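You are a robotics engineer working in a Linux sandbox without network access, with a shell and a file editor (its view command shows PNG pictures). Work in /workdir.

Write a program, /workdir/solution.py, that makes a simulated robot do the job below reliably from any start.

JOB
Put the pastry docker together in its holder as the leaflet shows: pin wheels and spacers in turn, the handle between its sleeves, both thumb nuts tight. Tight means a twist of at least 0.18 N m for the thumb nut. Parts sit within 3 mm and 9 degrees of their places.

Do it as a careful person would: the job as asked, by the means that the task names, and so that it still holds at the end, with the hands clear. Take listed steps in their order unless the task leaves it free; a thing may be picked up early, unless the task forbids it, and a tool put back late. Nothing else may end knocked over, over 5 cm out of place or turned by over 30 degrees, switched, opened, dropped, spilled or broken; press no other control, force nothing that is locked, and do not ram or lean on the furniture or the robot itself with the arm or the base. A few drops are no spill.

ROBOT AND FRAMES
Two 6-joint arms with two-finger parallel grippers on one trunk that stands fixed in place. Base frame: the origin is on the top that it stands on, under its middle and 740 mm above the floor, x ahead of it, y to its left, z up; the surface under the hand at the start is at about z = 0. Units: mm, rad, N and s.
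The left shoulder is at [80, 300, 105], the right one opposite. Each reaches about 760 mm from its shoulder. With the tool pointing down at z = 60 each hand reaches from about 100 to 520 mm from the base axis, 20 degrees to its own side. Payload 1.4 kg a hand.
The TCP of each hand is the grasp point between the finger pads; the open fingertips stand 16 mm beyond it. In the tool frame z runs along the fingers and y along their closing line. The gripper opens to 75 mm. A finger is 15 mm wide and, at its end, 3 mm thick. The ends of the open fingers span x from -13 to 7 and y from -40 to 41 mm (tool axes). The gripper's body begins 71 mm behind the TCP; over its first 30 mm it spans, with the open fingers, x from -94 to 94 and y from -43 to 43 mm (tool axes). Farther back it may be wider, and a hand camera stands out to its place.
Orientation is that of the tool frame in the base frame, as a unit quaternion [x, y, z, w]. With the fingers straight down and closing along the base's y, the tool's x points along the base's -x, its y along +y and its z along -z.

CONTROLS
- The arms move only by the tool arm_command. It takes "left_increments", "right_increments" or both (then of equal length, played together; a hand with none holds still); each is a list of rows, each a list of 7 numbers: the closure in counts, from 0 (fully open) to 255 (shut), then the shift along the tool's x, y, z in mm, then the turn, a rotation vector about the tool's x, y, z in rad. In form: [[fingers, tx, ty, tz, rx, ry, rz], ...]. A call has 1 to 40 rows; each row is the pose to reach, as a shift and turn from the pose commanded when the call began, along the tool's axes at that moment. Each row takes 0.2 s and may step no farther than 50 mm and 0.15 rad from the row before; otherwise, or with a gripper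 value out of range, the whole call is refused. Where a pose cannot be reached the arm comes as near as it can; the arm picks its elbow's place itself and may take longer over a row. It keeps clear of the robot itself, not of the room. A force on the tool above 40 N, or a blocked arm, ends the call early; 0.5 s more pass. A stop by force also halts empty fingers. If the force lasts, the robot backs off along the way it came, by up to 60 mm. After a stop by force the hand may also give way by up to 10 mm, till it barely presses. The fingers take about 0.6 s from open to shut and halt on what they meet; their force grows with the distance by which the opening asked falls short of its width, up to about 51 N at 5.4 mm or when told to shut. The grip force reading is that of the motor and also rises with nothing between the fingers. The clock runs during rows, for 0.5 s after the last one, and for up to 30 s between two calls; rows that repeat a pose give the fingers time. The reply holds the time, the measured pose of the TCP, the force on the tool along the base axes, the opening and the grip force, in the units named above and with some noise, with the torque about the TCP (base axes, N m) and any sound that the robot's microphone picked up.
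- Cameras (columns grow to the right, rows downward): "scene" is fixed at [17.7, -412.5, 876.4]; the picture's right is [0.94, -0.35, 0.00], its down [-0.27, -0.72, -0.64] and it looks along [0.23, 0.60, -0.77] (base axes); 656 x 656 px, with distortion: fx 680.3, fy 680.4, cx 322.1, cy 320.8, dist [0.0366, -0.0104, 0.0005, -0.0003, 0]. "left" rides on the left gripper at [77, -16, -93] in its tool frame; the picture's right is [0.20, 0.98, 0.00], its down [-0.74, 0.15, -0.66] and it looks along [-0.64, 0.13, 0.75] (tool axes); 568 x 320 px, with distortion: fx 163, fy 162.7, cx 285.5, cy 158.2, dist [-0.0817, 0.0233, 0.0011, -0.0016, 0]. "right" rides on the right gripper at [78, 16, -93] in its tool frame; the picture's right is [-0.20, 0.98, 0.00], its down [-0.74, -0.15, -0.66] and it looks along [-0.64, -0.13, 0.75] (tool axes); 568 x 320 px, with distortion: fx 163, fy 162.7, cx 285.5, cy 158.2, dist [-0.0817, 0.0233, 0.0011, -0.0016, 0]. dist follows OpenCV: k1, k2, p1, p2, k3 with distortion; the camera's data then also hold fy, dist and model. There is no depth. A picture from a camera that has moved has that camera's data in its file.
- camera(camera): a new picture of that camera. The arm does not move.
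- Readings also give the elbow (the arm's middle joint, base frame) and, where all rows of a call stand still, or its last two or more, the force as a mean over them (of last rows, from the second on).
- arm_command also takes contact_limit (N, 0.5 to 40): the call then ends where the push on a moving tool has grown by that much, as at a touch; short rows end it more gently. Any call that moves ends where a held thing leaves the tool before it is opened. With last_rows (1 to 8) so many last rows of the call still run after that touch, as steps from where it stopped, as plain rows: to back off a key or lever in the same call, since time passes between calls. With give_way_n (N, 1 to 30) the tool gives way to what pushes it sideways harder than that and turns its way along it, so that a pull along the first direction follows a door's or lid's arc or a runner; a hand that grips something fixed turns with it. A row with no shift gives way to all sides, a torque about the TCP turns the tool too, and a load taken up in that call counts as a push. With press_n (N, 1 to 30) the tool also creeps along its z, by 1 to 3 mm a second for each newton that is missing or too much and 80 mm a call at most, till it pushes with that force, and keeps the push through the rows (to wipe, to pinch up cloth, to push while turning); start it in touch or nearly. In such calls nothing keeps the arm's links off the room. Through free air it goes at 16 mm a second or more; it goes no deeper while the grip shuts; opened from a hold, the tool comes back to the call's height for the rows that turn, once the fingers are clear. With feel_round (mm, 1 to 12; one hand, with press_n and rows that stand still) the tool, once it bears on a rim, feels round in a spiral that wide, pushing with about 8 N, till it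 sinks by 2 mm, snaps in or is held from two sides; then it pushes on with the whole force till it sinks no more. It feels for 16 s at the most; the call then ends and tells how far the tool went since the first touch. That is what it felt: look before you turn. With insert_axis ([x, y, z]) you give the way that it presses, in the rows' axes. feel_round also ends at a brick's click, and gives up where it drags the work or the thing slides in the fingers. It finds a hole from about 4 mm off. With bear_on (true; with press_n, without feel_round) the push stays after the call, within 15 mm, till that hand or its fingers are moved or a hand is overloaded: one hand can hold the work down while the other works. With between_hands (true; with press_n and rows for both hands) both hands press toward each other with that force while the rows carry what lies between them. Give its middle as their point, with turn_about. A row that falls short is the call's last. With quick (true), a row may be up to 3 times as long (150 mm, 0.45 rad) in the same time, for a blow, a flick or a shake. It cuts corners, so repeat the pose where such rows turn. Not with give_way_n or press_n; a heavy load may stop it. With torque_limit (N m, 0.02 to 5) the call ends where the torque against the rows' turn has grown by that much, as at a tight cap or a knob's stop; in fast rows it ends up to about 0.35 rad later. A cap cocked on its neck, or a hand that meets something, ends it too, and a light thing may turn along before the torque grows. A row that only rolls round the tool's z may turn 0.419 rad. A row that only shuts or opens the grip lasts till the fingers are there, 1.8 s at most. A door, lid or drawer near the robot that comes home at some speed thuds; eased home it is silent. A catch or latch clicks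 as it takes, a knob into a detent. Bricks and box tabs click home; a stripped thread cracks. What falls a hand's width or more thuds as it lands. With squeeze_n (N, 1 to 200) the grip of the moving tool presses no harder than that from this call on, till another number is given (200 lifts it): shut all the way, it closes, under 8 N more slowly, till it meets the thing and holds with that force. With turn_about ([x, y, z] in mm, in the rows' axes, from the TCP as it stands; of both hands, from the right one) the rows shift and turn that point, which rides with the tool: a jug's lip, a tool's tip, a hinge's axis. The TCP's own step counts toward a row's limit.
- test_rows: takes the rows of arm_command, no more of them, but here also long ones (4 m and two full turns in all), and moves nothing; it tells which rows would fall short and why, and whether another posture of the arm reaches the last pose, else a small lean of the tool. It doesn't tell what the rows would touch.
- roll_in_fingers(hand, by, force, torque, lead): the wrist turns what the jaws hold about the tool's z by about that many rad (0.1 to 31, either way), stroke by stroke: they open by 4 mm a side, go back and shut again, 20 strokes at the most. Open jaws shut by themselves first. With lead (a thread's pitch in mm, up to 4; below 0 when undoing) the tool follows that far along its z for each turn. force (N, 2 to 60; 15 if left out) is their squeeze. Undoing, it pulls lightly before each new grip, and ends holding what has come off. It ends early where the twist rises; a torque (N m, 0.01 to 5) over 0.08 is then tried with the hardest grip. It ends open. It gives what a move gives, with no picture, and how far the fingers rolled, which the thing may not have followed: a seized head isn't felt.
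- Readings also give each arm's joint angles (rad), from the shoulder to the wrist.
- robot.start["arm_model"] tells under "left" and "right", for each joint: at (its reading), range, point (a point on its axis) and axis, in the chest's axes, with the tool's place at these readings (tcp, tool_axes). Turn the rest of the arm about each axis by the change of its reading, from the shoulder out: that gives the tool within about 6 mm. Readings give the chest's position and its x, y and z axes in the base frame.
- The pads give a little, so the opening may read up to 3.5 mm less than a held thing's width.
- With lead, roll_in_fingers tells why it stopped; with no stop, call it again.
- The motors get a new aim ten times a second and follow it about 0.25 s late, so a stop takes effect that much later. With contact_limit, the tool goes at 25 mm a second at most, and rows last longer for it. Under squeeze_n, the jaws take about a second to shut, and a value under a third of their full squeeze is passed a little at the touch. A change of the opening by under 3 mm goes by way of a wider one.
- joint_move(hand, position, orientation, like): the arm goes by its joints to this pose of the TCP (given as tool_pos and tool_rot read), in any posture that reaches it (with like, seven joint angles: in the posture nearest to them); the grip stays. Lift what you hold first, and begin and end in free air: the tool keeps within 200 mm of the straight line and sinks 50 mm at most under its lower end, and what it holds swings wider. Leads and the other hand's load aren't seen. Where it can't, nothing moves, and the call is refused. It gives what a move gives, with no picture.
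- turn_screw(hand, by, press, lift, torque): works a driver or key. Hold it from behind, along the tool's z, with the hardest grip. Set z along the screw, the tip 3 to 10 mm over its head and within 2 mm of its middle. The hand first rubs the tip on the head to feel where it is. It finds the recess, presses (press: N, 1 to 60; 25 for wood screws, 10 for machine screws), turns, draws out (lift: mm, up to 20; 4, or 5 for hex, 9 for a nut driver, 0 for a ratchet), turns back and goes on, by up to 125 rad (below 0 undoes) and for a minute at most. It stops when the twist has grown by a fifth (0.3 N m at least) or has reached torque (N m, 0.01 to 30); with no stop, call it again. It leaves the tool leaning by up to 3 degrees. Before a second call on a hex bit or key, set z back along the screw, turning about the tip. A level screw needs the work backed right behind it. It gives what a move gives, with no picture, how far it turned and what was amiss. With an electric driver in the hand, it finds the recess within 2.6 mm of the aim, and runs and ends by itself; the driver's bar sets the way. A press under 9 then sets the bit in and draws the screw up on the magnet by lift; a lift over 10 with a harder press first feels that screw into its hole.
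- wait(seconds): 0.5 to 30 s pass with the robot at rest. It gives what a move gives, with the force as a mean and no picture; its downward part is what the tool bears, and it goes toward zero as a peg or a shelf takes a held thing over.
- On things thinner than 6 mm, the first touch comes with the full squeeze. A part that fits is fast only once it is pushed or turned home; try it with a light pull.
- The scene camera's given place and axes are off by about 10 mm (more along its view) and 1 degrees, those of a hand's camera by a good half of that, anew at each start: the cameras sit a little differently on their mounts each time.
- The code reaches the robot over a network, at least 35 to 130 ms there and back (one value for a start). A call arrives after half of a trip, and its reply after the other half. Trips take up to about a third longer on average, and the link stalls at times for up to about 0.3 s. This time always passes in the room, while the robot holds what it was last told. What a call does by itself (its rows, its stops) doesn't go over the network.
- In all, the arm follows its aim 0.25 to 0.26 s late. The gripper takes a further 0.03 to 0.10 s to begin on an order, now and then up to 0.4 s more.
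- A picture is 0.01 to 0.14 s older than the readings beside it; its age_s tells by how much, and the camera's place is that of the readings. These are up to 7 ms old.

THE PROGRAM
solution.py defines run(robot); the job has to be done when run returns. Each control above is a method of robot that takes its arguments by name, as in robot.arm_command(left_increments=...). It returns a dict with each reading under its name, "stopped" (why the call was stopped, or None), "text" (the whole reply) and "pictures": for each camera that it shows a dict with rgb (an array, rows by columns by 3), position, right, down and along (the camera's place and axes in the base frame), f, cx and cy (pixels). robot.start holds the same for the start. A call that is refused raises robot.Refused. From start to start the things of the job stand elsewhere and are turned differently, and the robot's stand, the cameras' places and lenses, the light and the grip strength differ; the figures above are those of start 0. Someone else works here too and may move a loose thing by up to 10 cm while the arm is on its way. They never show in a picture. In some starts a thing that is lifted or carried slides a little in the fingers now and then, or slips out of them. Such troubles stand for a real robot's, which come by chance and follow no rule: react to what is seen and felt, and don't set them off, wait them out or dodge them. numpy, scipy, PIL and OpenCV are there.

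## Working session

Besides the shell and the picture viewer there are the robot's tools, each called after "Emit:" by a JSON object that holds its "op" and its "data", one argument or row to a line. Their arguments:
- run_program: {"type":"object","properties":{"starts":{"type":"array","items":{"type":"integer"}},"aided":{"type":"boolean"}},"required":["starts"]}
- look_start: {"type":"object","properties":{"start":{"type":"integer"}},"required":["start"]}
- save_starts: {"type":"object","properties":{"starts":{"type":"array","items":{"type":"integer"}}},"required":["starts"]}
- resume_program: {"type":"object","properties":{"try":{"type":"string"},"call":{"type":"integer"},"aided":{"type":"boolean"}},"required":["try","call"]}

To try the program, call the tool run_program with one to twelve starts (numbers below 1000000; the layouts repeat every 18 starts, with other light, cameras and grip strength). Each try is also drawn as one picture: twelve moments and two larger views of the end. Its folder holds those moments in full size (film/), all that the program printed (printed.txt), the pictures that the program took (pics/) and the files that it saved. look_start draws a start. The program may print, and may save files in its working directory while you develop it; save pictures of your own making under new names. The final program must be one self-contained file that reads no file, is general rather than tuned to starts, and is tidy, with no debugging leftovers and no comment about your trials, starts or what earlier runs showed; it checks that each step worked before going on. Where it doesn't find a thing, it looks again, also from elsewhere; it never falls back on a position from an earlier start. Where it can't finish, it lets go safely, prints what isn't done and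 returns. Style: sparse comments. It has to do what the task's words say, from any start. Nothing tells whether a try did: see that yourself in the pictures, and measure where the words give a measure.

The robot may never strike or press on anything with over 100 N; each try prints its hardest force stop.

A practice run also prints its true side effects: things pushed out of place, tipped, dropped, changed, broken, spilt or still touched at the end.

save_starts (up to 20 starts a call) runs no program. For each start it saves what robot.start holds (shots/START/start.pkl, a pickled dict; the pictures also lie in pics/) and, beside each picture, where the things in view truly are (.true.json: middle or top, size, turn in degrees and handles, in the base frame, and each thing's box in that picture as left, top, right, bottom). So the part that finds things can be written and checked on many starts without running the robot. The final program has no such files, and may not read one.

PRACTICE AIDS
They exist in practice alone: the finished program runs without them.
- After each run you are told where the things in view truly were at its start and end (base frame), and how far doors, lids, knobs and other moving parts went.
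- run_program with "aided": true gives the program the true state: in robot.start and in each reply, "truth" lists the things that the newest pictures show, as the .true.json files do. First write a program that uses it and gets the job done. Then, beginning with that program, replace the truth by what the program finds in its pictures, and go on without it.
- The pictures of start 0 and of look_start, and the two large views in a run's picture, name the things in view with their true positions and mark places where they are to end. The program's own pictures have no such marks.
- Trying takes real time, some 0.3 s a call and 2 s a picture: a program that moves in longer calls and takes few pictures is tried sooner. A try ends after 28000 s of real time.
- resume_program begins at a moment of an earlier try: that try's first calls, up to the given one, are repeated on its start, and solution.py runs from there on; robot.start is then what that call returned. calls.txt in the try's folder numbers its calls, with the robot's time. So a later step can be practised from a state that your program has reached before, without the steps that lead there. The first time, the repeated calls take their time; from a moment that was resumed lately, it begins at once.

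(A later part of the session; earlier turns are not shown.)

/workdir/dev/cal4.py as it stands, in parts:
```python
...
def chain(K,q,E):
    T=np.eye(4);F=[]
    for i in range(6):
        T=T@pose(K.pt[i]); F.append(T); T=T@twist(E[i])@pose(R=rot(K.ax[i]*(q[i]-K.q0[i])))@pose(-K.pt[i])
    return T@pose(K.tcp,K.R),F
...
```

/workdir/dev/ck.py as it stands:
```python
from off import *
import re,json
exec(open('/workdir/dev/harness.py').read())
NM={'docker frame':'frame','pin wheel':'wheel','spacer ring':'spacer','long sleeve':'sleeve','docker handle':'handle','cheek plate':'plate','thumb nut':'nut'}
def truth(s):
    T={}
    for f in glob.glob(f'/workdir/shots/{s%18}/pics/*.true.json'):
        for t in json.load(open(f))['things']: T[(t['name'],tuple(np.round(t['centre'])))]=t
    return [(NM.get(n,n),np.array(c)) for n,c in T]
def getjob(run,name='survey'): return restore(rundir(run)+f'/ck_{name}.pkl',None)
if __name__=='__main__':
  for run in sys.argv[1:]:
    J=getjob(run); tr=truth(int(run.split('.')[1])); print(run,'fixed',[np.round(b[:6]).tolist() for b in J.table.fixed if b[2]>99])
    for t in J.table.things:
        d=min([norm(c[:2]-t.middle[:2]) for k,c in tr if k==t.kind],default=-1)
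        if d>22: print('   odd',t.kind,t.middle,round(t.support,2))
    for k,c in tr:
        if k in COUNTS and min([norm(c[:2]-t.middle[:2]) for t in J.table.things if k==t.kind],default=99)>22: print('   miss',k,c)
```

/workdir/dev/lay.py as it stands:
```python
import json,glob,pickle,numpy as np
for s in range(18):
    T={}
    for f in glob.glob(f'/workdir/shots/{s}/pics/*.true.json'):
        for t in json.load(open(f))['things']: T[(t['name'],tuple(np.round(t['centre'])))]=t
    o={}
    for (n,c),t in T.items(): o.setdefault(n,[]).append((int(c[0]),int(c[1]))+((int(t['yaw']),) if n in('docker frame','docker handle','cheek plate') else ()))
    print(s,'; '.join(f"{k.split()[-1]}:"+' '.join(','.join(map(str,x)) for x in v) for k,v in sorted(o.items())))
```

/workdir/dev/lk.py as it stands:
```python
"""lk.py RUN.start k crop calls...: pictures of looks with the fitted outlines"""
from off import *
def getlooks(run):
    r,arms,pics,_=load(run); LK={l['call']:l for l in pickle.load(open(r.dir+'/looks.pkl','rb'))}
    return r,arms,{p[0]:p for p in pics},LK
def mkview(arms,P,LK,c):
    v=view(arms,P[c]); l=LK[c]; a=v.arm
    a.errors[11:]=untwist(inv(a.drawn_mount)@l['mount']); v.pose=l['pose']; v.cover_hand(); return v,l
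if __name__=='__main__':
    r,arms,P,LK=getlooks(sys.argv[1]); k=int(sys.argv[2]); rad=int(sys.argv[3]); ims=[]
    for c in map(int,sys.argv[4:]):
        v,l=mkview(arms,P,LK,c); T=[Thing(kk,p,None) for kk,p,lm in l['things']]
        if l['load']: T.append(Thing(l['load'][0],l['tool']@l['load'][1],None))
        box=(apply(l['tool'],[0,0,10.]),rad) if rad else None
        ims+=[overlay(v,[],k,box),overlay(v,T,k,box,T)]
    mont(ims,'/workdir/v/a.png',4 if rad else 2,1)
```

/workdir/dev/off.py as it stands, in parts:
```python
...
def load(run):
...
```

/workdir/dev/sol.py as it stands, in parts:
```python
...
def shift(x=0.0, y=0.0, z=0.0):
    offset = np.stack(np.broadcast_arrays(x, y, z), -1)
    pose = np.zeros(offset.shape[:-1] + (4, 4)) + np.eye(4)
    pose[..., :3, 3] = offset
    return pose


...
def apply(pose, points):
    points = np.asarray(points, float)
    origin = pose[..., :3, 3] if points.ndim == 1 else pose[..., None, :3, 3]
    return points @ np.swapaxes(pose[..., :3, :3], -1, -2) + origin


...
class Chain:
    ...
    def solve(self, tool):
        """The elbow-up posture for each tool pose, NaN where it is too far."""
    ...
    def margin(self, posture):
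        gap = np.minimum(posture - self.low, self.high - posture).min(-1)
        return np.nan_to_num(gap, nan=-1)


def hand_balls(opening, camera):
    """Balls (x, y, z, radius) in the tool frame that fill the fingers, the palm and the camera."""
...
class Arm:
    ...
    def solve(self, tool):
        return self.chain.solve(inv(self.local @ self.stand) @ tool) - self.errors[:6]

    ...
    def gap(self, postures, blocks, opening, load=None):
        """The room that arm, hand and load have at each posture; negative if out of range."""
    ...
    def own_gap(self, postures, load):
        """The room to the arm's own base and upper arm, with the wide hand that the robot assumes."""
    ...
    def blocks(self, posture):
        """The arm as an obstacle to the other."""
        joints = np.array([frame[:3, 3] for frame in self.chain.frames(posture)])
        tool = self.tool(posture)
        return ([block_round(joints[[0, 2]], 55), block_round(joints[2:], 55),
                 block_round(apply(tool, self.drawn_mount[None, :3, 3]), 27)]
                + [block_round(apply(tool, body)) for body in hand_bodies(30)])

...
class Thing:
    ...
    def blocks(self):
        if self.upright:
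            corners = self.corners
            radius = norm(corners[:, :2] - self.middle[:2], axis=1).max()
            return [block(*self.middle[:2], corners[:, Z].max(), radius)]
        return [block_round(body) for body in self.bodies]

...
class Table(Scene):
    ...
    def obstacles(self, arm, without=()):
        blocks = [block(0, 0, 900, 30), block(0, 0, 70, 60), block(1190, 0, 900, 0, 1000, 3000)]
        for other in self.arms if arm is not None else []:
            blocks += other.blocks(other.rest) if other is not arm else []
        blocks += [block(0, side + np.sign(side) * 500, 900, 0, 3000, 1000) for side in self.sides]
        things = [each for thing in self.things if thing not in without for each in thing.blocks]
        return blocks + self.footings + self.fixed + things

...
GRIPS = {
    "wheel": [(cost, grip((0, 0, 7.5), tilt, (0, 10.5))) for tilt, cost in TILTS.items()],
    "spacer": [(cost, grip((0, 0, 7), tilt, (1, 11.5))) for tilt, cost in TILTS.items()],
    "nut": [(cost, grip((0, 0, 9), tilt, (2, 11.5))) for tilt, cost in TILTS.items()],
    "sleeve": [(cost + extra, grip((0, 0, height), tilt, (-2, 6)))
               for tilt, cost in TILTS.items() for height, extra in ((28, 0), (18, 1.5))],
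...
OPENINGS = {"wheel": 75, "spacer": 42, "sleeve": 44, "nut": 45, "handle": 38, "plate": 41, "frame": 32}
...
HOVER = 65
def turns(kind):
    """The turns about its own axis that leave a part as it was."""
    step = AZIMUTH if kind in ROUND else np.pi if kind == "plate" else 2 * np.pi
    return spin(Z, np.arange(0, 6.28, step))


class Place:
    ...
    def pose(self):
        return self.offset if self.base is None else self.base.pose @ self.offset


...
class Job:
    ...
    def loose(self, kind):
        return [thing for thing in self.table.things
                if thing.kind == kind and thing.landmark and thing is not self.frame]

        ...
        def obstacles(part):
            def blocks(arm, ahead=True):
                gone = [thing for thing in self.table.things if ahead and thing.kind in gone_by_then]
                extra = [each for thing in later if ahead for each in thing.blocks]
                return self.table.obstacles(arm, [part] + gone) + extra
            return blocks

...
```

View /workdir/v/b.png

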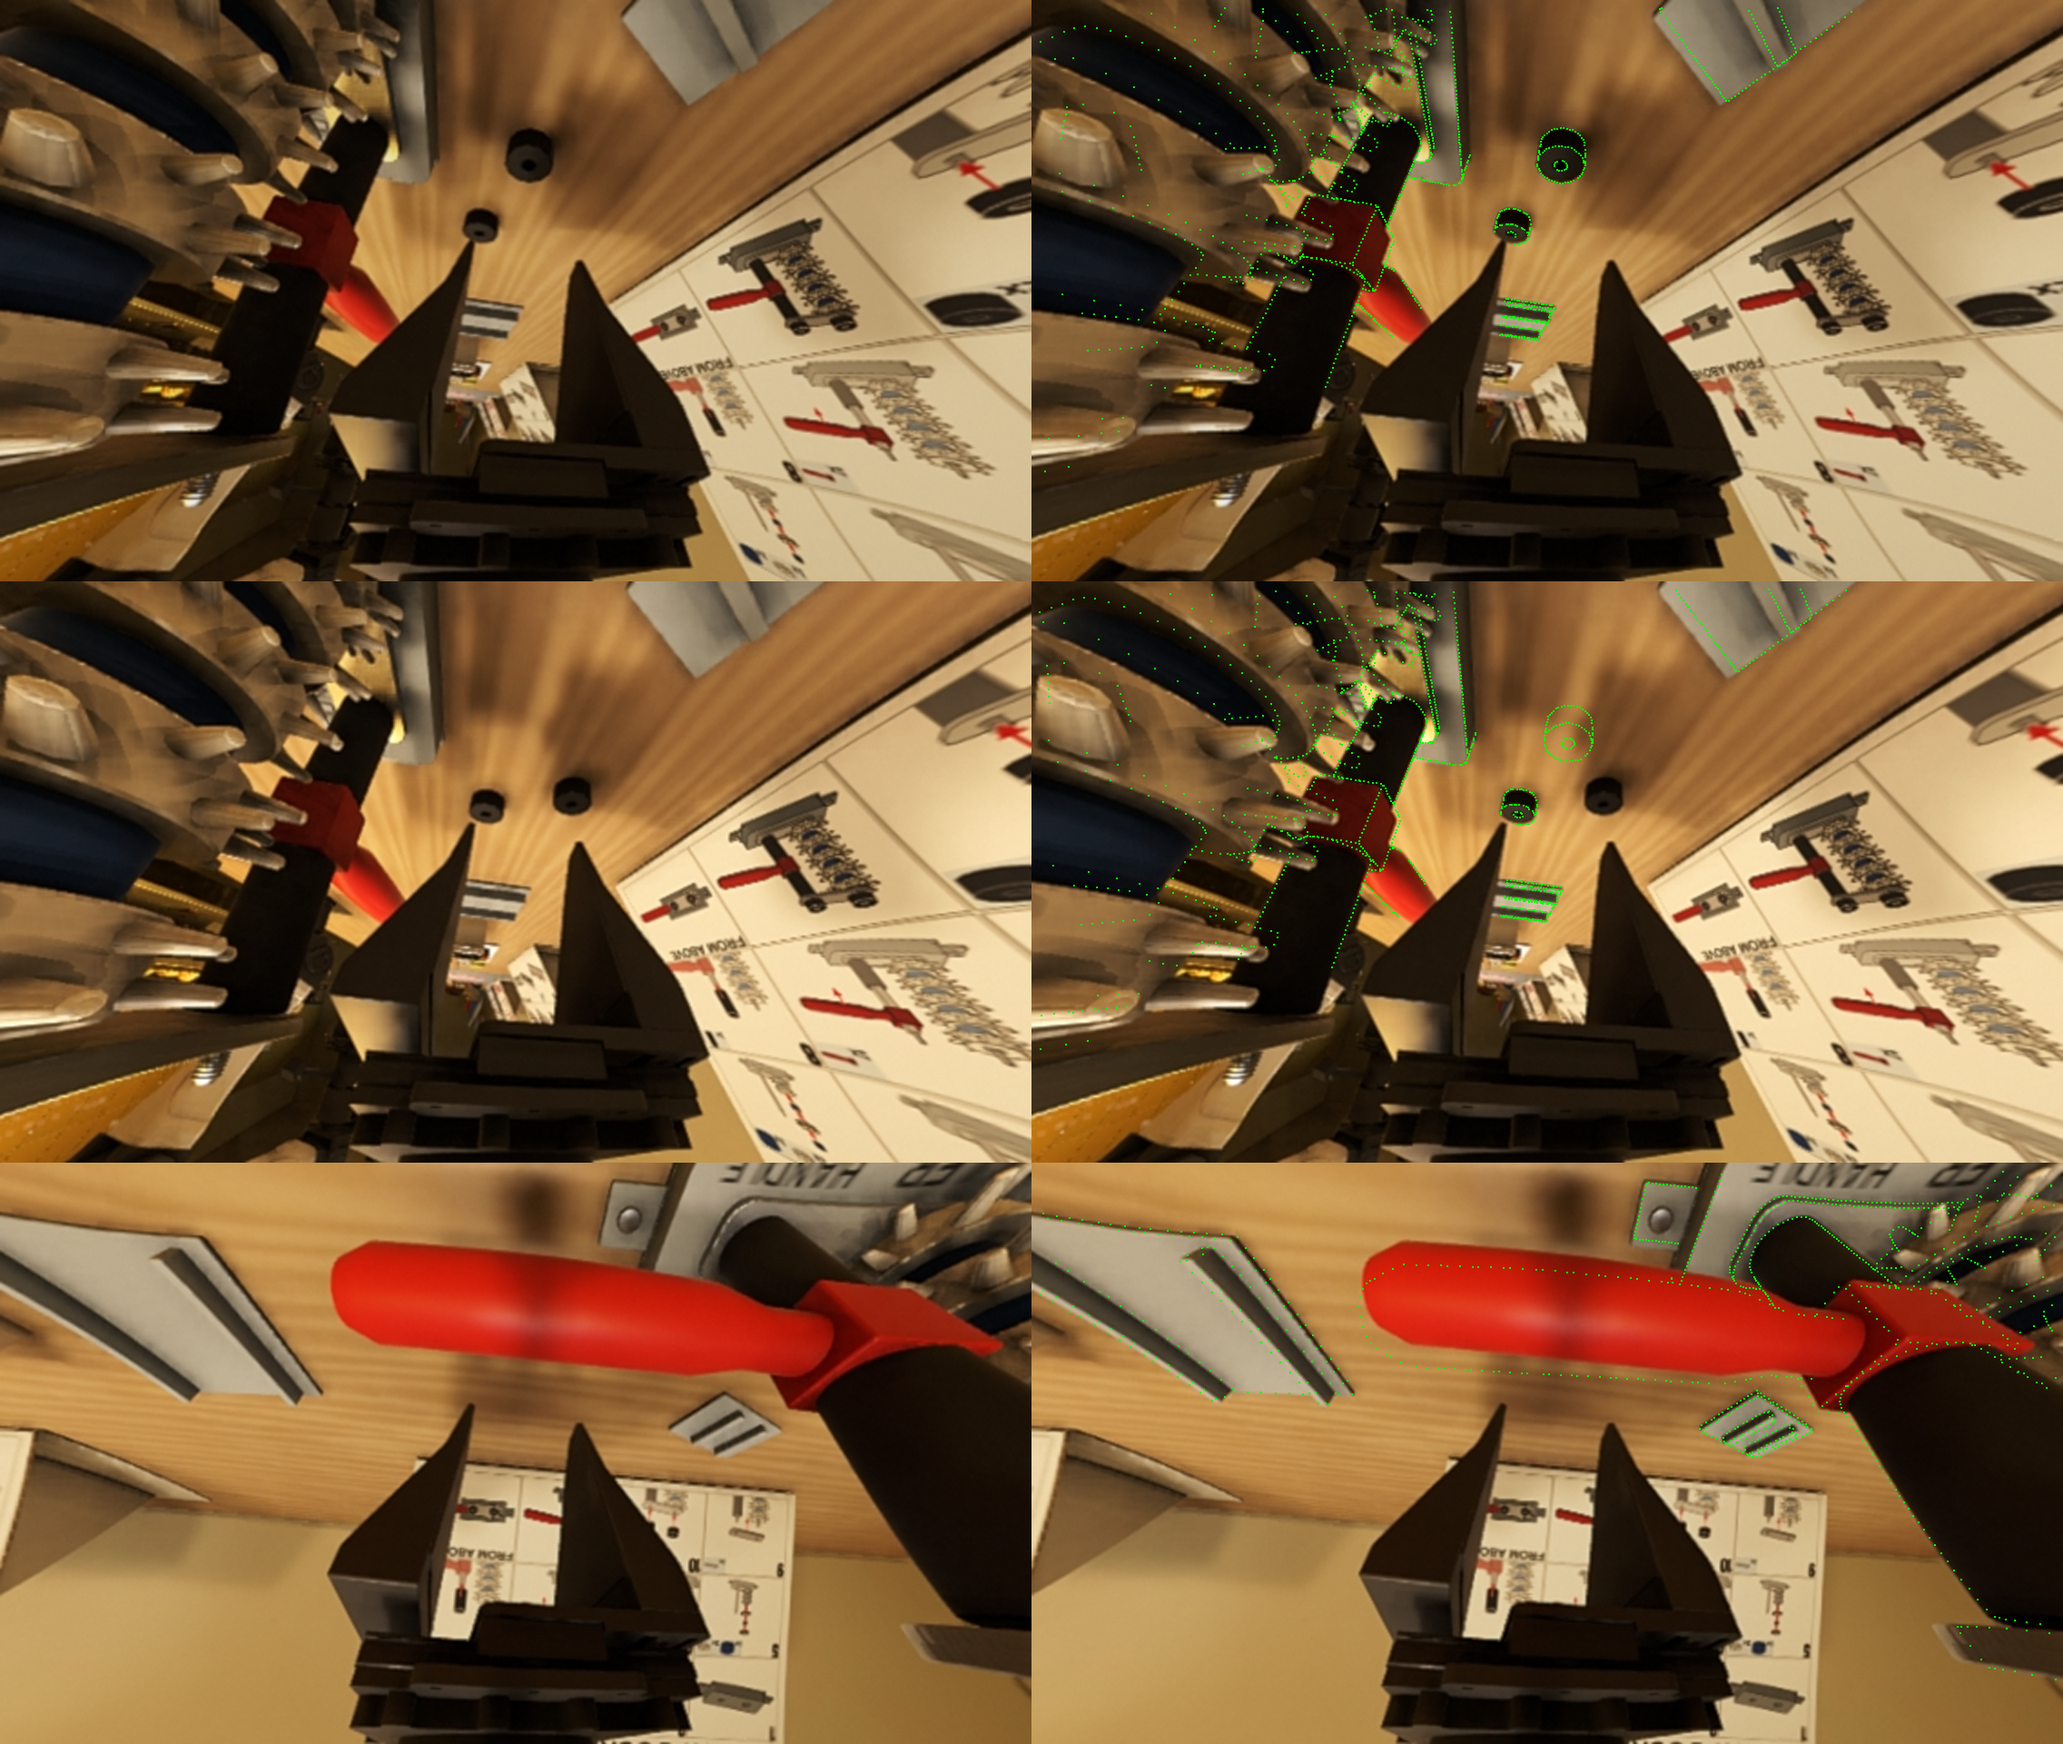

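```bash
cd /workdir/dev; python3 lk.py 27.26 4 62 578 588 600 603 805 808; for s in 18 19 28 20; do grep -B5 -A3 "confirm nut" ../runs/027_start$s/trace.txt | grep "sink\|swing" | cut -c1-130|head -12; echo; done
```

```text
[528 834s]   sink 13.8 -> 9.5 (aim 10.0) (3,) [0.4 0. ] n1 rz 185.7 F [ 2.2 -1.2  2.5] w24.9
[529 838s]   swing -105/-105 dz -7.4 rz 177.8 T 0.06 w24.8 
[541 856s]   swing -104/-105 dz 0.2 rz 180.0 T 0.06 w24.6 
[634 1018s]   swing -32/-33 dz -0.1 rz 174.1 T 0.30 w24.3 
[635 1019s]   swing -36/-36 dz -0.3 rz 173.8 T 0.48 w24.3 
[636 1020s]   swing -39/-39 dz 0.0 rz 174.2 T 0.43 w24.3 
[667 1057s]   sink 13.8 -> 9.4 (aim 10.0) (3,) [-0.4  1.5] n1 rz 184.1 F [-0.1 -0.7  5.5] w24.8
[668 1060s]   swing -90/-90 dz -5.8 rz 177.9 T 0.08 w24.7 
[680 1079s]   swing -105/-105 dz -0.3 rz 179.2 T 0.07 w24.6 
[772 1242s]   swing -55/-56 dz -0.6 rz 173.0 T 0.36 w24.7 
[773 1243s]   swing -58/-59 dz -0.1 rz 173.5 T 0.47 w24.7 
[774 1244s]   swing -61/-62 dz 0.3 rz 173.8 T 0.51 w24.7 

[593 875s]   sink 14.2 -> 9.6 (aim 10.0) (3,) [-0.2 -1.2] n1 rz 182.7 F [ 0.8 -0.1  1. ] w24.5
[594 878s]   swing -89/-90 dz -6.3 rz 170.4 T 0.11 w24.5 
[606 895s]   swing -89/-90 dz -0.2 rz 173.3 T 0.09 w25.0 
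[719 1077s]   swing -62/-63 dz -0.3 rz 166.4 T 0.24 w24.0 
[720 1077s]   swing -65/-66 dz -0.3 rz 166.4 T 0.45 w24.0 
[721 1078s]   swing -69/-69 dz -0.8 rz 166.0 T 0.46 w24.0 
[753 1116s]   sink 13.8 -> 9.1 (aim 10.0) (3,) [0.2 0.3] n1 rz 180.4 F [ 1.  -1.7  1.1] w24.2
[754 1118s]   swing -74/-75 dz -6.3 rz 170.6 T 0.05 w24.2 
[766 1135s]   swing -74/-75 dz 0.7 rz 177.4 T 0.08 w25.0 
[898 1334s]   swing -71/-71 dz -0.3 rz 170.6 T 0.42 w24.0 
[899 1334s]   swing -74/-74 dz 0.5 rz 171.4 T 0.47 w24.0 
[900 1335s]   swing -77/-77 dz 0.2 rz 171.3 T 0.52 w24.0 

[590 820s]   sink 13.8 -> 9.5 (aim 10.0) (3,) [-0.6  0.1] n1 rz 184.9 F [1.7 0.2 2. ] w24.3
[591 824s]   swing -104/-105 dz -5.5 rz 182.2 T 0.15 w24.3 
[603 841s]   swing -105/-105 dz 0.0 rz 183.9 T 0.03 w24.9 
[698 999s]   swing -47/-47 dz 0.9 rz 177.6 T 0.42 w24.7 
[699 1000s]   swing -50/-50 dz 1.2 rz 177.9 T 0.52 w24.7 
[700 1000s]   swing -53/-53 dz 1.2 rz 178.1 T 0.55 w24.7 
[735 1039s]   sink 13.8 -> 6.0 (aim 10.0) (3,) [0.8 1.1] n2 rz 182.5 F [3.  0.7 0.8] w24.9
[736 1042s]   swing -104/-105 dz -2.5 rz 181.4 T 0.05 w24.9 
[748 1059s]   swing -105/-105 dz -1.0 rz 181.8 T 0.13 w24.4 
[838 1210s]   swing -104/-104 dz -0.4 rz 176.9 T 0.45 w23.7 
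[839 1210s]   swing -106/-107 dz 0.1 rz 177.5 T 0.45 w23.7 

[659 1023s]   sink 14.0 -> 9.1 (aim 10.0) (3,) [-0.3  0.4] n1 rz 188.6 F [ 2.1 -1.4  2.5] w24.8
[660 1026s]   swing -104/-105 dz -4.7 rz 181.5 T 0.10 w24.8 
[673 1045s]   swing -105/-105 dz 0.0 rz 182.5 T 0.07 w25.1 
[769 1212s]   swing -11/-13 dz -0.2 rz 180.2 T 0.39 w24.1 
[770 1213s]   swing -15/-16 dz -0.0 rz 180.2 T 0.46 w24.1 
[771 1214s]   swing -18/-19 dz 0.2 rz 180.4 T 0.58 w24.1 
```

View /workdir/v/a.png

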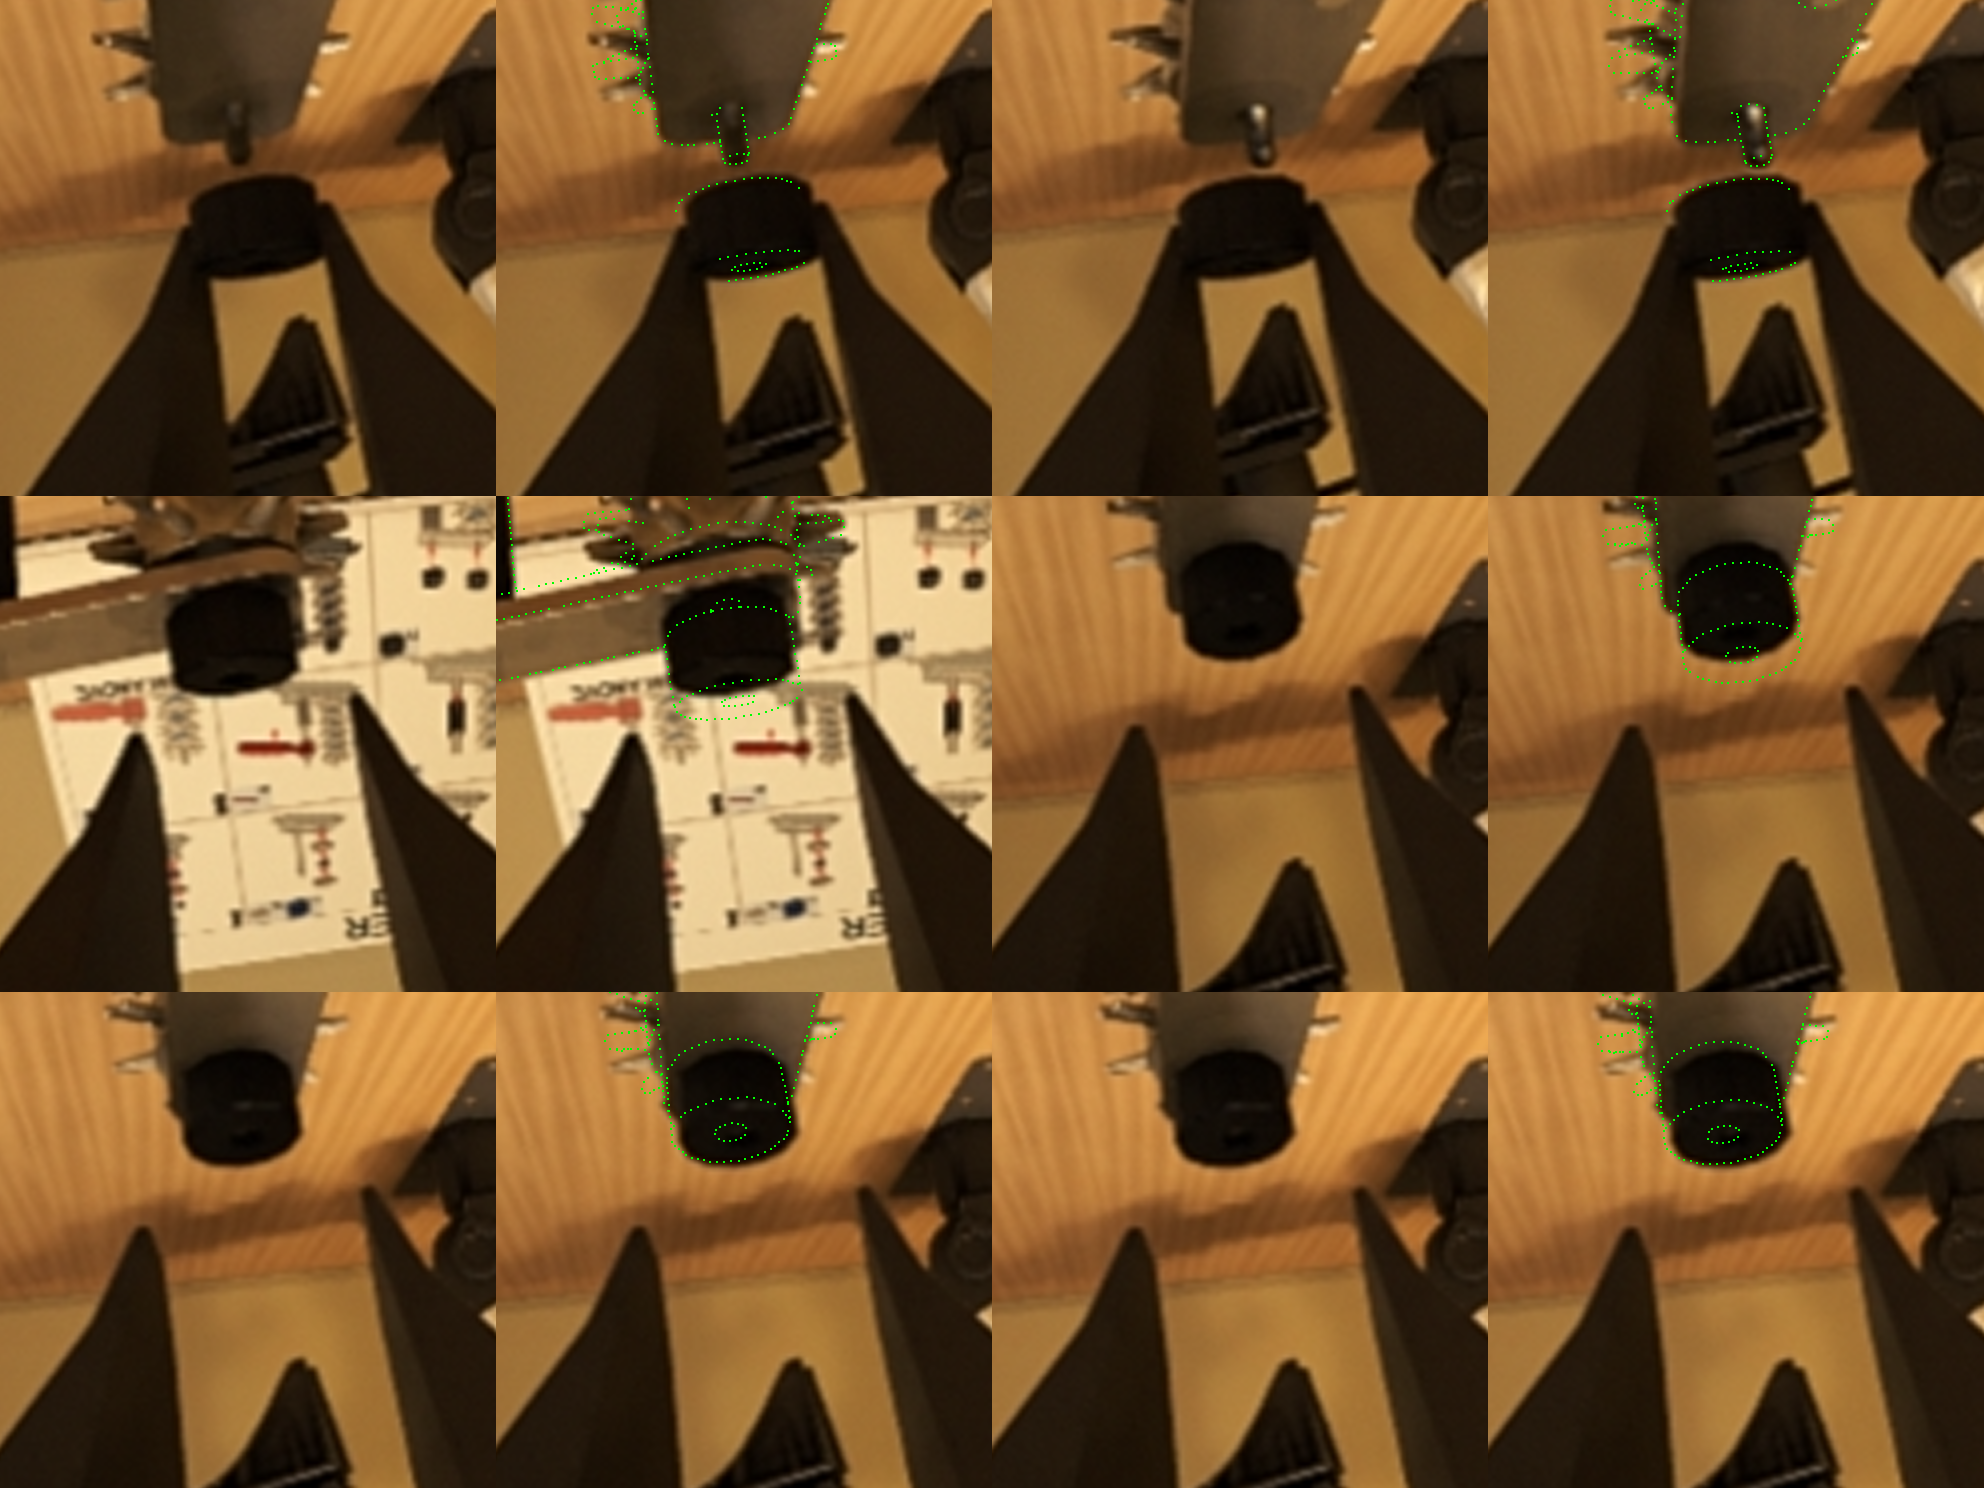

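```bash
cd /workdir; python3 dev/lay.py; sed -n '2,16p' runs/027_start35/trace.txt | cut -c1-220; grep -n -A12 "step 14" runs/027_start35/trace.txt | cut -c1-160; tail -22 runs/027_start35/trace.txt | head -12| cut -c1-160
```

```text
0 plate:366,251,-86; frame:436,-133,-166; handle:163,-10,14; sleeve:383,162 357,104; wheel:204,301 190,418 195,501 373,453 299,344; ring:158,79 430,74 202,221 374,379; nut:440,170 295,47
1 plate:324,399,-77; frame:328,-9,-161; handle:119,45,-59; sleeve:259,163 436,216; wheel:170,414 116,559 219,640 209,558 346,555; ring:149,240 391,267 248,437 369,475; nut:289,298 378,208
2 plate:416,225,-116; frame:354,-154,-178; handle:125,6,89; sleeve:342,205 446,146; wheel:156,242 250,318 262,439 344,495 390,354; ring:313,567 121,590 166,467 454,350; nut:261,35 340,60
3 plate:420,105,-76; frame:439,-248,165; handle:266,-112,-99; board:437,-255; sleeve:386,-5 490,-1; wheel:196,187 264,292 290,427 369,341 369,266; ring:448,2 337,158 396,448; nut:374,-52 445,-55
4 plate:445,88,-73; frame:449,-230,180; handle:163,-154,-17; sleeve:380,19 414,-98; wheel:211,111 160,254 189,421 247,304 405,279; ring:463,191 378,79 330,463 470,374; nut:292,-46 306,-164
5 plate:399,375,-70; coil:376,-345; frame:413,75,-175; handle:182,191,-74; sleeve:407,290 434,192; wheel:241,498 239,595 285,726 442,609 451,471; ring:82,690 383,506 151,575 248,801; nut:258,280
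6 plate:403,150,-96; frame:442,-253,172; handle:290,-240,-159; board:441,-260; sleeve:430,9 371,12; wheel:266,187 139,180 266,363 436,336 362,242; ring:363,355 155,437 332,171; nut:380,-54 365,-127
7 plate:379,154,-75; frame:398,-231,179; handle:168,-160,-126; sleeve:404,67 465,-55; wheel:192,205 248,292 294,439 417,342 290,203; ring:127,113 462,49 505,362 613,338; nut:426,4 338,-61
8 plate:346,-36,-90; frame:421,-321,165; handle:144,-143,-164; sleeve:409,-47 422,-159; wheel:147,41 250,107 156,285 246,201 386,190; ring:194,-68 356,77 484,338 105,180; nut:261,-129 310,-236
9 plate:428,33,-76; frame:387,-327,176; handle:175,-352,-91; sleeve:355,-53 482,-121; wheel:175,9 249,106 243,256 350,250 364,139; ring:355,31 351,348 467,228 138,126; nut:342,-159 243,-214
10 plate:417,-83,-125; frame:458,-445,168; handle:209,-391,-151; sleeve:296,-241 428,-267; wheel:250,6 192,84 300,229 474,82 386,50; ring:500,-210 197,-122 419,225 462,0; nut:306,-295 429,-218
11 plate:468,205,-87; frame:427,-134,165; handle:161,-88,137; sleeve:385,100 385,151; wheel:233,311 211,401 204,507 452,447 353,399; ring:148,118 206,202 394,539 369,293; nut:338,84 273,47
12 plate:372,32,-110; frame:437,-329,-180; handle:281,-251,95; sleeve:379,-50 460,-166; wheel:263,105 263,195 183,323 378,257 361,157; ring:152,52 212,-23 122,122 452,134; nut:450,-94 328,-75
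13 plate:367,44,-106; frame:445,-336,173; handle:282,-271,-102; sleeve:438,4 487,-93; wheel:174,58 161,222 261,168 441,227 350,156; ring:389,-58 433,-186 212,-77 451,300; nut:275,-163 379,-216
14 plate:371,51,-91; frame:377,-295,-180; handle:273,-131,-51; sleeve:440,-10 435,-163; wheel:184,182 266,250 157,343 296,344 412,229; ring:590,279 215,78 378,450 542,330; nut:381,-106 449,-77
15 plate:446,211,-122; tin:341,-300 341,-395; frame:419,-164,180; handle:266,-43,-75; sleeve:443,91 436,14; wheel:205,229 266,336 419,454 350,314; ring:348,251 338,154 434,330; nut:352,82 255,68
16 plate:352,69,-61; frame:371,-255,151; handle:234,-116,-67; sleeve:444,-16 472,27; wheel:180,102 251,206 212,397 365,378 371,243; ring:452,334 292,361 430,157 78,73; nut:335,-20 325,-106
17 plate:417,270,-60; frame:449,-53,177; handle:168,128,-137; sleeve:330,240 350,63; wheel:186,286 156,432 221,533 350,549 248,422; ring:421,479 95,560 546,519 340,443; nut:293,143 412,154
[100 181s] pick sleeve [331.9 242.   24. ] left tilt 16
[103 190s]   look l[-12, -3, 24, -34, 0, 12] fix [-0.6 -0.7  0.3] n14 
[103 190s]   refind sleeve True 0.67 [ 0.1  0.  -0. ]
[110 198s]   picked w20.7
[110 198s] set_down sleeve [215. 180.   0.]
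[113 203s]   look l[-34, -20, 36, -24, -15, -50] fix [ 0.3  0.8 -0.6] n9 load sleeve 0.54 d[ 0.3 -0.3  2.4] [-0. -1. -0.] w20.6
[114 206s] SETBACK the hand was held up: stopped in row 5 (left hand): the force on the tool passed its limit at 59 N (the readings are from after the stop); the commanded pose is now the measured one < slide<set_down<ma
[116 208s] set_down sleeve [260.  90.   0.]
[119 211s]   look l[-45, 1, 18, -29, -13, -40] fix [ 0.3  0.  -0.3] n6 load sleeve 0.54 d[-0.1 -0.2  0.1] [-0.  0. -0.] w20.3
[123 218s]   sink 6.8 -> -0.3 (aim -1.0) (3,) [-0.9  1.3] n3 rz 34.7 F [ 0.4 -0.9  6.6] w20.3
[125 220s] pick nut [293.8 145.1   7. ] right tilt 24
[129 232s]   look r[63, 39, -29, -37, 1, 6] fix [0.5 0.7 2.2] n15 
[129 232s]   refind nut True 0.80 [ 0. -0. -0.]
[137 242s]   picked w24.2
[137 242s] set_down nut [215. 180.   0.]
213:[571 904s] === step 14 nut
214-[571 904s] pick nut [413.3 153.7   7. ] left tilt 24
215-[574 910s]   look l[-19, 15, 7, -40, -16, -31] fix [0.6 0.3 1.1] n3 
216-[574 910s]   refind nut True 0.87 [-0. -0. -0.]
217-[582 918s]   picked w24.2
218-[585 932s]   look l[-6, -13, 9, -5, 20, 67] fix [ 0.7 -0.4 -0.3] n3 load nut 0.54 d[-0.3  0.3  0.6] [ 2.  1. -0.] w24.2 frame [ 0.3  0.  -0. ] [0.2 0.1 0.1]
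219-[587 934s]   approach [0.  6.5] [0.  0.3]
220-[589 937s]   sink 13.7 -> 9.2 (aim 3.0) (3,) [-0.2  0.3] n2 rz 182.6 F [-1.6  0.1  3.8] w24.2
221-[592 940s]   look l[-8, -12, 9, -5, 22, 70] fix [ 0.5 -0.3 -0.2] n3 load nut 0.53 d[-0.2  0.1  0.3] [ 0.  0. -0.] w24.2 frame [ 0.4 -0.2 -0. ] [0.1 0.1 0. ]
222-[596 944s]   approach [0. 0.] [ 0.4 -0.2]
223-[598 946s]   sink 14.0 -> 9.1 (aim 10.0) (3,) [-0.1  0.4] n2 rz 182.7 F [ 0.5 -1.   8.8] w24.2
224-[599 950s]   swing -105/-105 dz -5.2 rz 179.3 T 0.05 w24.2 
225-[603 953s]   look l[8, -16, 11, -10, -22, -46] fix [ 0.1 -0.2  0.2] n5  frame [ 0.1  0.2 -0. ] [ 0.7  0.  -0.3]
[703 1127s] === step 15 nut
[703 1127s] pick nut [215. 180.   7.] left tilt 32
[706 1132s]   look l[-48, -32, 48, -36, 21, 47] fix [-0.4 -0.9 -0.3] n5  frame [-0.1  0.4  0.1] [ 0.2  0.1 -0.8]
[706 1132s]   refind nut False 0.04 [0. 0. 0.]
[706 1132s] SETBACK the nut is gone from its place < pick<advance<mount<work<run<run<run<<module><_run_code<_run_module_as_
[707 1134s] SEARCH nut [215.  179.9   7. ]
[710 1138s]   look l[-35, -19, 29, -14, 0, 0] fix [-0.9 -0.3 -0.4] n4  frame [ 0.3  0.1 -0. ] [ 0.   0.  -0.5]
[713 1141s]   look l[-70, -15, 19, -19, 0, 0] fix [-0.2 -0.1  0.2] n3 
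[713 1141s] FOUND True nut [470.4 -13.5  12.4] [-0. -1. -0.] 0.45
[713 1141s] SETBACK no way was found to take the nut < plan<advance<mount<work<run<run<run<<module><_run_code<_run_module_as_
[714 1144s] SETBACK no way was found to take the nut < plan<advance<mount<work<run<run<run<<module><_run_code<_run_module_as_
[715 1145s] SETBACK no way was found to take the nut < plan<advance<mount<work<run<run<run<<module><_run_code<_run_module_as_
```

```bash
cd /workdir; sed -n '2,32p' runs/027_start27/trace.txt | cut -c1-200; echo; sed -n '200,208p' runs/027_start23/trace.txt | cut -c1-200; echo; sed -n '145,156p' runs/027_start25/trace.txt | cut -c1-200
```

```text
[81 133s] === step 0 frame
[81 133s] pick frame [ 403.2 -313.8   23.9] right tilt 26
[84 147s]   look r[-7, 10, 10, -15, 25, 98] fix [-0.1 -1.5  0.8] n9 
[84 147s]   refind frame True 0.49 [-0.1 -0.2  0. ]
[93 156s]   picked w9.8
[93 156s] hold_out [260. -30.  55.]
[96 164s]   look r[83, 2, 50, -60, -62, 109] fix [-1.1  1.4  1.1] n13 load frame 0.64 d[-2.1 -0.2  1.4] [-0.  0. -0.] w9.8
[96 164s] pick frame [260.7 -29.3 111.6] left tilt 27
[99 169s]   look l[-55, 8, -16, -18, -8, 0] fix [ 1.3 -0.7 -0.4] n11 
[99 169s]   refind frame True 0.65 [ 0.5 -0.8 -0. ]
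[106 177s] SETBACK no free way < route<travel<go<park<hand_over<pick<advance<mount<work<run<run<run<<mo
[111 192s]   look l[-51, 5, 2, -34, -8, -4] fix [ 0.9 -0.5  0.5] n9 load frame 0.62 d[ 1.6 -0.4 -1.8] [-0.  0. -0.] w9.4
[116 197s]   approach [0 0] [-0.5  0.5]
[117 199s]   sink 17.6 -> -1.4 (aim 0.5) (6,) [-0.6  0. ] n1 rz 139.5 F [0.4 0.  7.9] w9.5
[121 203s]   look l[-50, 1, 4, -33, -8, -5] fix [ 0.5 -1.   0.6] n12  frame [-0.   0.4 -0. ] [ 0.1 -0.1  0.3]
[121 203s]   confirm frame 0.77
[121 203s] === step 1 wheel
[121 203s] pick wheel [368.5 153.3   7. ] left tilt 24
[124 208s]   look l[-26, 3, 22, -49, -5, -1] fix [-0.6 -1.   0.6] n11  frame [-0.2  0.1  0.1] [-0.  -0.   0.3]
[124 208s]   refind wheel True 0.80 [-0.  0.  0.]
[134 220s]   picked w52.8
[137 224s]   look l[-54, 11, -12, -21, 5, 26] fix [0.5 0.3 0.3] n12 load wheel 0.69 d[0.7 0.3 0.2] [1. 0. 0.] w52.8 frame [0.6 0.  0. ] [ 0.  -0.   0.4]
[142 229s]   approach [0 0] [ 0.7 -0.4]
[144 233s]   sink 141.1 -> 110.3 (aim 116.0) (4,) [ 0.2 -0. ] n2 rz 154.8 F [ 2.5 -2.7  2.2] w52.8
[145 234s]   lowered [  0.7   0.6 108.1]
[146 235s] NOTE heard: thud
[149 237s]   look l[-54, 11, -13, -21, 6, 26] fix [ 0.8 -0.5  0.1] n13  frame [0.4 0.1 0. ] [ 0.1 -0.1  0.5]
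[149 237s]   confirm wheel 0.85
[149 237s] === step 2 spacer
[149 237s] pick spacer [362.3  44.8   6. ] left tilt 24
[152 243s]   look l[-40, 15, 8, -46, -6, -1] fix [-0.5 -1.3  0.9] n12  frame [-0.4  0.3  0.1] [ 0.1 -0.1  0.1]

[584 864s]   confirm sleeve 0.60
[584 864s] === step 13 plate
[584 864s] pick plate [392.8 377.8  15.5] left tilt 16
[587 868s]   look l[11, 16, 2, -18, 17, 98] fix [ 1.4 -0.6  0.8] n5  frame [-0.7 -0.   0. ] [-0.3 -0.1  0.1]
[587 868s]   refind plate True 0.68 [-0.  0. -0.]
[591 874s]   picked w29.7
[591 874s] SETBACK the plate is held awkwardly < seat_pose<line_up<insert<fit_part<advance<mount<work<run<run<run<<modu
[593 876s] SETBACK the plate is held awkwardly < seat_pose<line_up<insert<fit_part<advance<mount<work<run<run<run<<modu
[595 877s] SETBACK the plate is held awkwardly < seat_pose<line_up<insert<fit_part<advance<mount<work<run<run<run<<modu

[437 640s]   confirm sleeve 0.83
[437 640s] === step 11 handle
[437 640s] pick handle [ 168.1 -156.8   12.3] left tilt 19
[440 646s]   look l[-83, 35, -23, -31, 8, -45] fix [-0.4 -0.7  2.1] n2 
[440 646s]   refind handle True 0.91 [-0.  0. -0.]
[445 652s]   picked w0.1
[446 653s] SETBACK the arm was held up: stopped in row 1 (left hand): the held thing left the tool; the commanded pose is now the measured one < travel<go<line_up<insert<fit_part<advance<mount<work<ru
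[448 655s] SEARCH handle [ 170.5 -144.9   89.5]
[452 664s]   look l[-45, -7, 8, -21, -25, 90] fix [0.1 0.6 0.9] n6  frame [0.1 0.8 0. ] [ 0.3 -0.   0.6]
[456 673s]   look l[-68, 2, 1, -22, 25, -90] fix [-0.6  0.2 -0.5] n8  frame [0.3 0.2 0. ] [0.5 0.1 0.3]
[456 673s] FOUND True handle [ 164.2 -142.7   12. ] [ 0. -1.  0.] 0.86
[456 673s] SETBACK no way was found to take the handle < plan<advance<mount<work<run<run<run<<module><_run_code<_run_module_as_
```

```bash
cd /workdir/dev; cat > t30.py <<'E'
from ck import *
from collections import Counter
def reasons(arm,tools,heights,blocks,opening):
    """for each tool: the first limiting reason"""
    tools=tools.reshape(-1,4,4); P=arm.solve(shift(z=np.reshape(heights,(-1,1))+3)@tools)
    hand=hand_balls(opening,arm.drawn_mount[:3,3]); low=(apply(tools,hand[:,:3])[...,Z]-hand[:,3]).min(-1)+min(heights)
    m=arm.chain.margin(P).min(0); out=[]
    for i in np.flatnonzero((m>0.02)&(low>-.5)):
        own=arm.own_gap(P[:,i],None).min(); og=arm.own_gap; arm.own_gap=lambda p,l:np.full(len(p),60.)
        g=[arm.gap(P[:,i],[b],opening).min() for b in blocks]; del arm.own_gap
        j=int(np.argmin(g)); out.append((min(g[j],own+20),g[j],own,m[i],np.round(blocks[j][:4]).tolist(),np.degrees(P[-1,i]).round(),np.degrees(np.arccos(-tools[i,2,2])).round()))
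    return sorted(out,key=lambda o:-o[0])
if __name__=='__main__':
    J=getjob(sys.argv[1],sys.argv[2]); T=J.table; place=J.places[J.done]
    for part in J.loose(place.kind):
        print(part.kind,part.middle)
        costs,grips=map(np.array,zip(*GRIPS[part.kind]))
        for arm in T.arms:
            R=reasons(arm,part.pose@turns(part.kind)@grips[:,None],[HOVER,30,0],T.obstacles(arm,[part]),OPENINGS[part.kind])
            print(arm.side,len(R))
            for r in R[:6]: print('   gap %.0f own %.0f m %.2f'%r[1:4],*r[4:])
E
python3 t30.py 27.21 8; python3 t30.py 27.24 8; python3 t30.py 27.27 9
```

```text
spacer [133.8 363.1   6. ]
left 90
   gap 22 own -3 m 0.12 [60.0, 300.0, 20.0, 0.0] [  1.  -1.  53. -27.  14. -28.] 28.0
   gap 15 own -8 m 0.09 [60.0, 300.0, 20.0, 0.0] [ 51.   7.  44. -24.  -3.   7.] 28.0
   gap 27 own -8 m 0.17 [60.0, 300.0, 20.0, 0.0] [ 15. -16.  56. -29.   6. -30.] 12.0
   gap 27 own -9 m 0.11 [60.0, 300.0, 20.0, 0.0] [  9.   3.  49. -26.  11. -22.] 28.0
   gap 18 own -12 m 0.09 [60.0, 300.0, 20.0, 0.0] [ 43.   8.  44. -24.  -0.   1.] 28.0
   gap 22 own -13 m 0.16 [60.0, 300.0, 20.0, 0.0] [  9. -20.  58. -29.   8. -39.] 12.0
right 0
spacer [116.  363.4   6. ]
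left 81
   gap 10 own -14 m 0.16 [60.0, 300.0, 20.0, 0.0] [ 17. -21.  59. -28.   6. -32.] 12.0
   gap 10 own -16 m 0.12 [60.0, 300.0, 20.0, 0.0] [ 10.  -1.  53. -27.  11. -23.] 28.0
   gap 4 own -18 m 0.12 [60.0, 300.0, 20.0, 0.0] [  0.  -5.  57. -27.  13. -28.] 28.0
   gap -3 own -21 m 0.10 [60.0, 300.0, 20.0, 0.0] [ 55.   5.  47. -25.  -2.   4.] 28.0
   gap 15 own -23 m 0.12 [60.0, 300.0, 20.0, 0.0] [ 19.   2.  51. -26.   8. -18.] 28.0
   gap 15 own -24 m 0.16 [60.0, 300.0, 20.0, 0.0] [ 24. -18.  57. -29.   5. -24.] 12.0
right 0
wheel [182.8  17.7   7. ]
left 101
   gap -24 own 60 m 0.74 [146.0, -58.0, 170.0, 0.0] [-53.   2.  41. -61. -40. -59.] 40.0
   gap -25 own 60 m 0.64 [146.0, -58.0, 170.0, 0.0] [-55.  -4.  48. -72. -34. -40.] 40.0
   gap -29 own 60 m 0.51 [213.0, -28.0, 133.0, 0.0] [-52.   9.  32. -46. -44. -79.] 40.0
   gap -31 own 52 m 0.55 [146.0, -58.0, 170.0, 0.0] [-59.  -9.  54. -80. -24. -22.] 40.0
   gap -32 own 60 m 0.03 [146.0, -58.0, 170.0, 0.0] [ -53.   23.   14.  -20.  -40. -116.] 40.0
   gap -33 own 60 m 0.39 [146.0, -58.0, 170.0, 0.0] [-63.  14.  22. -39.   1.  64.] 6.0
right 91
   gap -60 own 60 m 0.40 [167.0, 150.0, 454.0, 55.0] [ 88.  19.  27. -43. -29.  95.] 28.0
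   gap -61 own 60 m 0.08 [167.0, 150.0, 454.0, 55.0] [ 88.  11.  38. -54. -28. 113.] 28.0
   gap -64 own 60 m 0.28 [167.0, 150.0, 454.0, 55.0] [ 88.  27.  16. -32. -28.  79.] 28.0
   gap -64 own 60 m 0.11 [167.0, 150.0, 454.0, 55.0] [ 86.  34.   4. -21. -26.  65.] 28.0
   gap -65 own 60 m 0.64 [167.0, 150.0, 454.0, 55.0] [ 61.  -2.  48. -80.  16.  27.] 40.0
   gap -65 own 60 m 0.21 [167.0, 150.0, 454.0, 55.0] [ 81.  22.  15. -28. -41. -94.] 40.0
```

```bash
cd /workdir/dev; python3 - <<'E'
import pickle,numpy as np
np.set_printoptions(precision=2,suppress=True,linewidth=200)
L=pickle.load(open('../runs/027_start35/log.pkl','rb'))
for i in range(111,117):
    n,k,x=L[i]; rows=k.get('left_increments'); 
    if 'left_tool_pos' in x: print(i,n,len(rows) if rows else '',np.array(rows[-1]) if rows else '',x['left_tool_pos'],np.array(x['left_contact_force']),np.array(x['left_wrist_torque']),x['left_grip_width'])
print(L[114][2]['text'][:600])
E
python3 lk.py 27.35 2 0 113 119 
```

```text
111 arm_command 14 [255.   112.63 -55.45 -27.94   0.41   0.03   1.45] [210.9, 184.7, 99.4] [-1.9  1.9 -1.6] [-0.05 -0.02  0.02] 20.6
112 wait   [210.9, 184.6, 99.4] [-0.2  0.4 -1.4] [-0.01  0.01 -0.02] 20.6
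114 arm_command 5 [255.    15.27   1.52  57.01   0.     0.02   0.01] [207.2, 184.7, 59.0] [-2.2  0.5  5.6] [-0.05 -0.18 -0.01] 20.3
115 arm_command 1 [255.   0.   0.   0.   0.   0.   0.] [207.3, 184.5, 59.5] [-0.8  0.   1. ] [ 0.    0.02 -0.01] 20.3
116 arm_command 4 [255.   -11.13  -1.98 -39.4   -0.    -0.    -0.  ] [208.0, 184.5, 99.4] [ 0.6  0.3 -0.9] [-0.01 -0.03 -0.03] 20.3
time: 205.8
left_tool_pos: [207.2, 184.7, 59.0]
left_tool_rot: [0.674, 0.725, -0.117, 0.082]
left_contact_force: [-2.2, 0.5, 5.6]
left_wrist_torque: [-0.05, -0.18, -0.01]
left_grip_width: 20.3
left_finger_force: 59.2
left_joint angles: [0.616, -0.326, 0.0, 2.34, 0.993, 1.318, -0.866]
left_elbow: [8.5, 336.2, 357.8]
right_tool_pos: [216.7, -298.8, 169.5]
right_tool_rot: [-0.001, 0.996, -0.001, 0.092]
right_contact_force: [-1.2, 0.7, -0.6]
right_wrist_torque: [-0.03, 0.0, -0.05]
right_grip_width: 74.6
right_finger_force: 0.1
right_joint angles: [0.009, -0.419, 0.0, 1.958, 1.417, 1.573, 0.007]
ri
```

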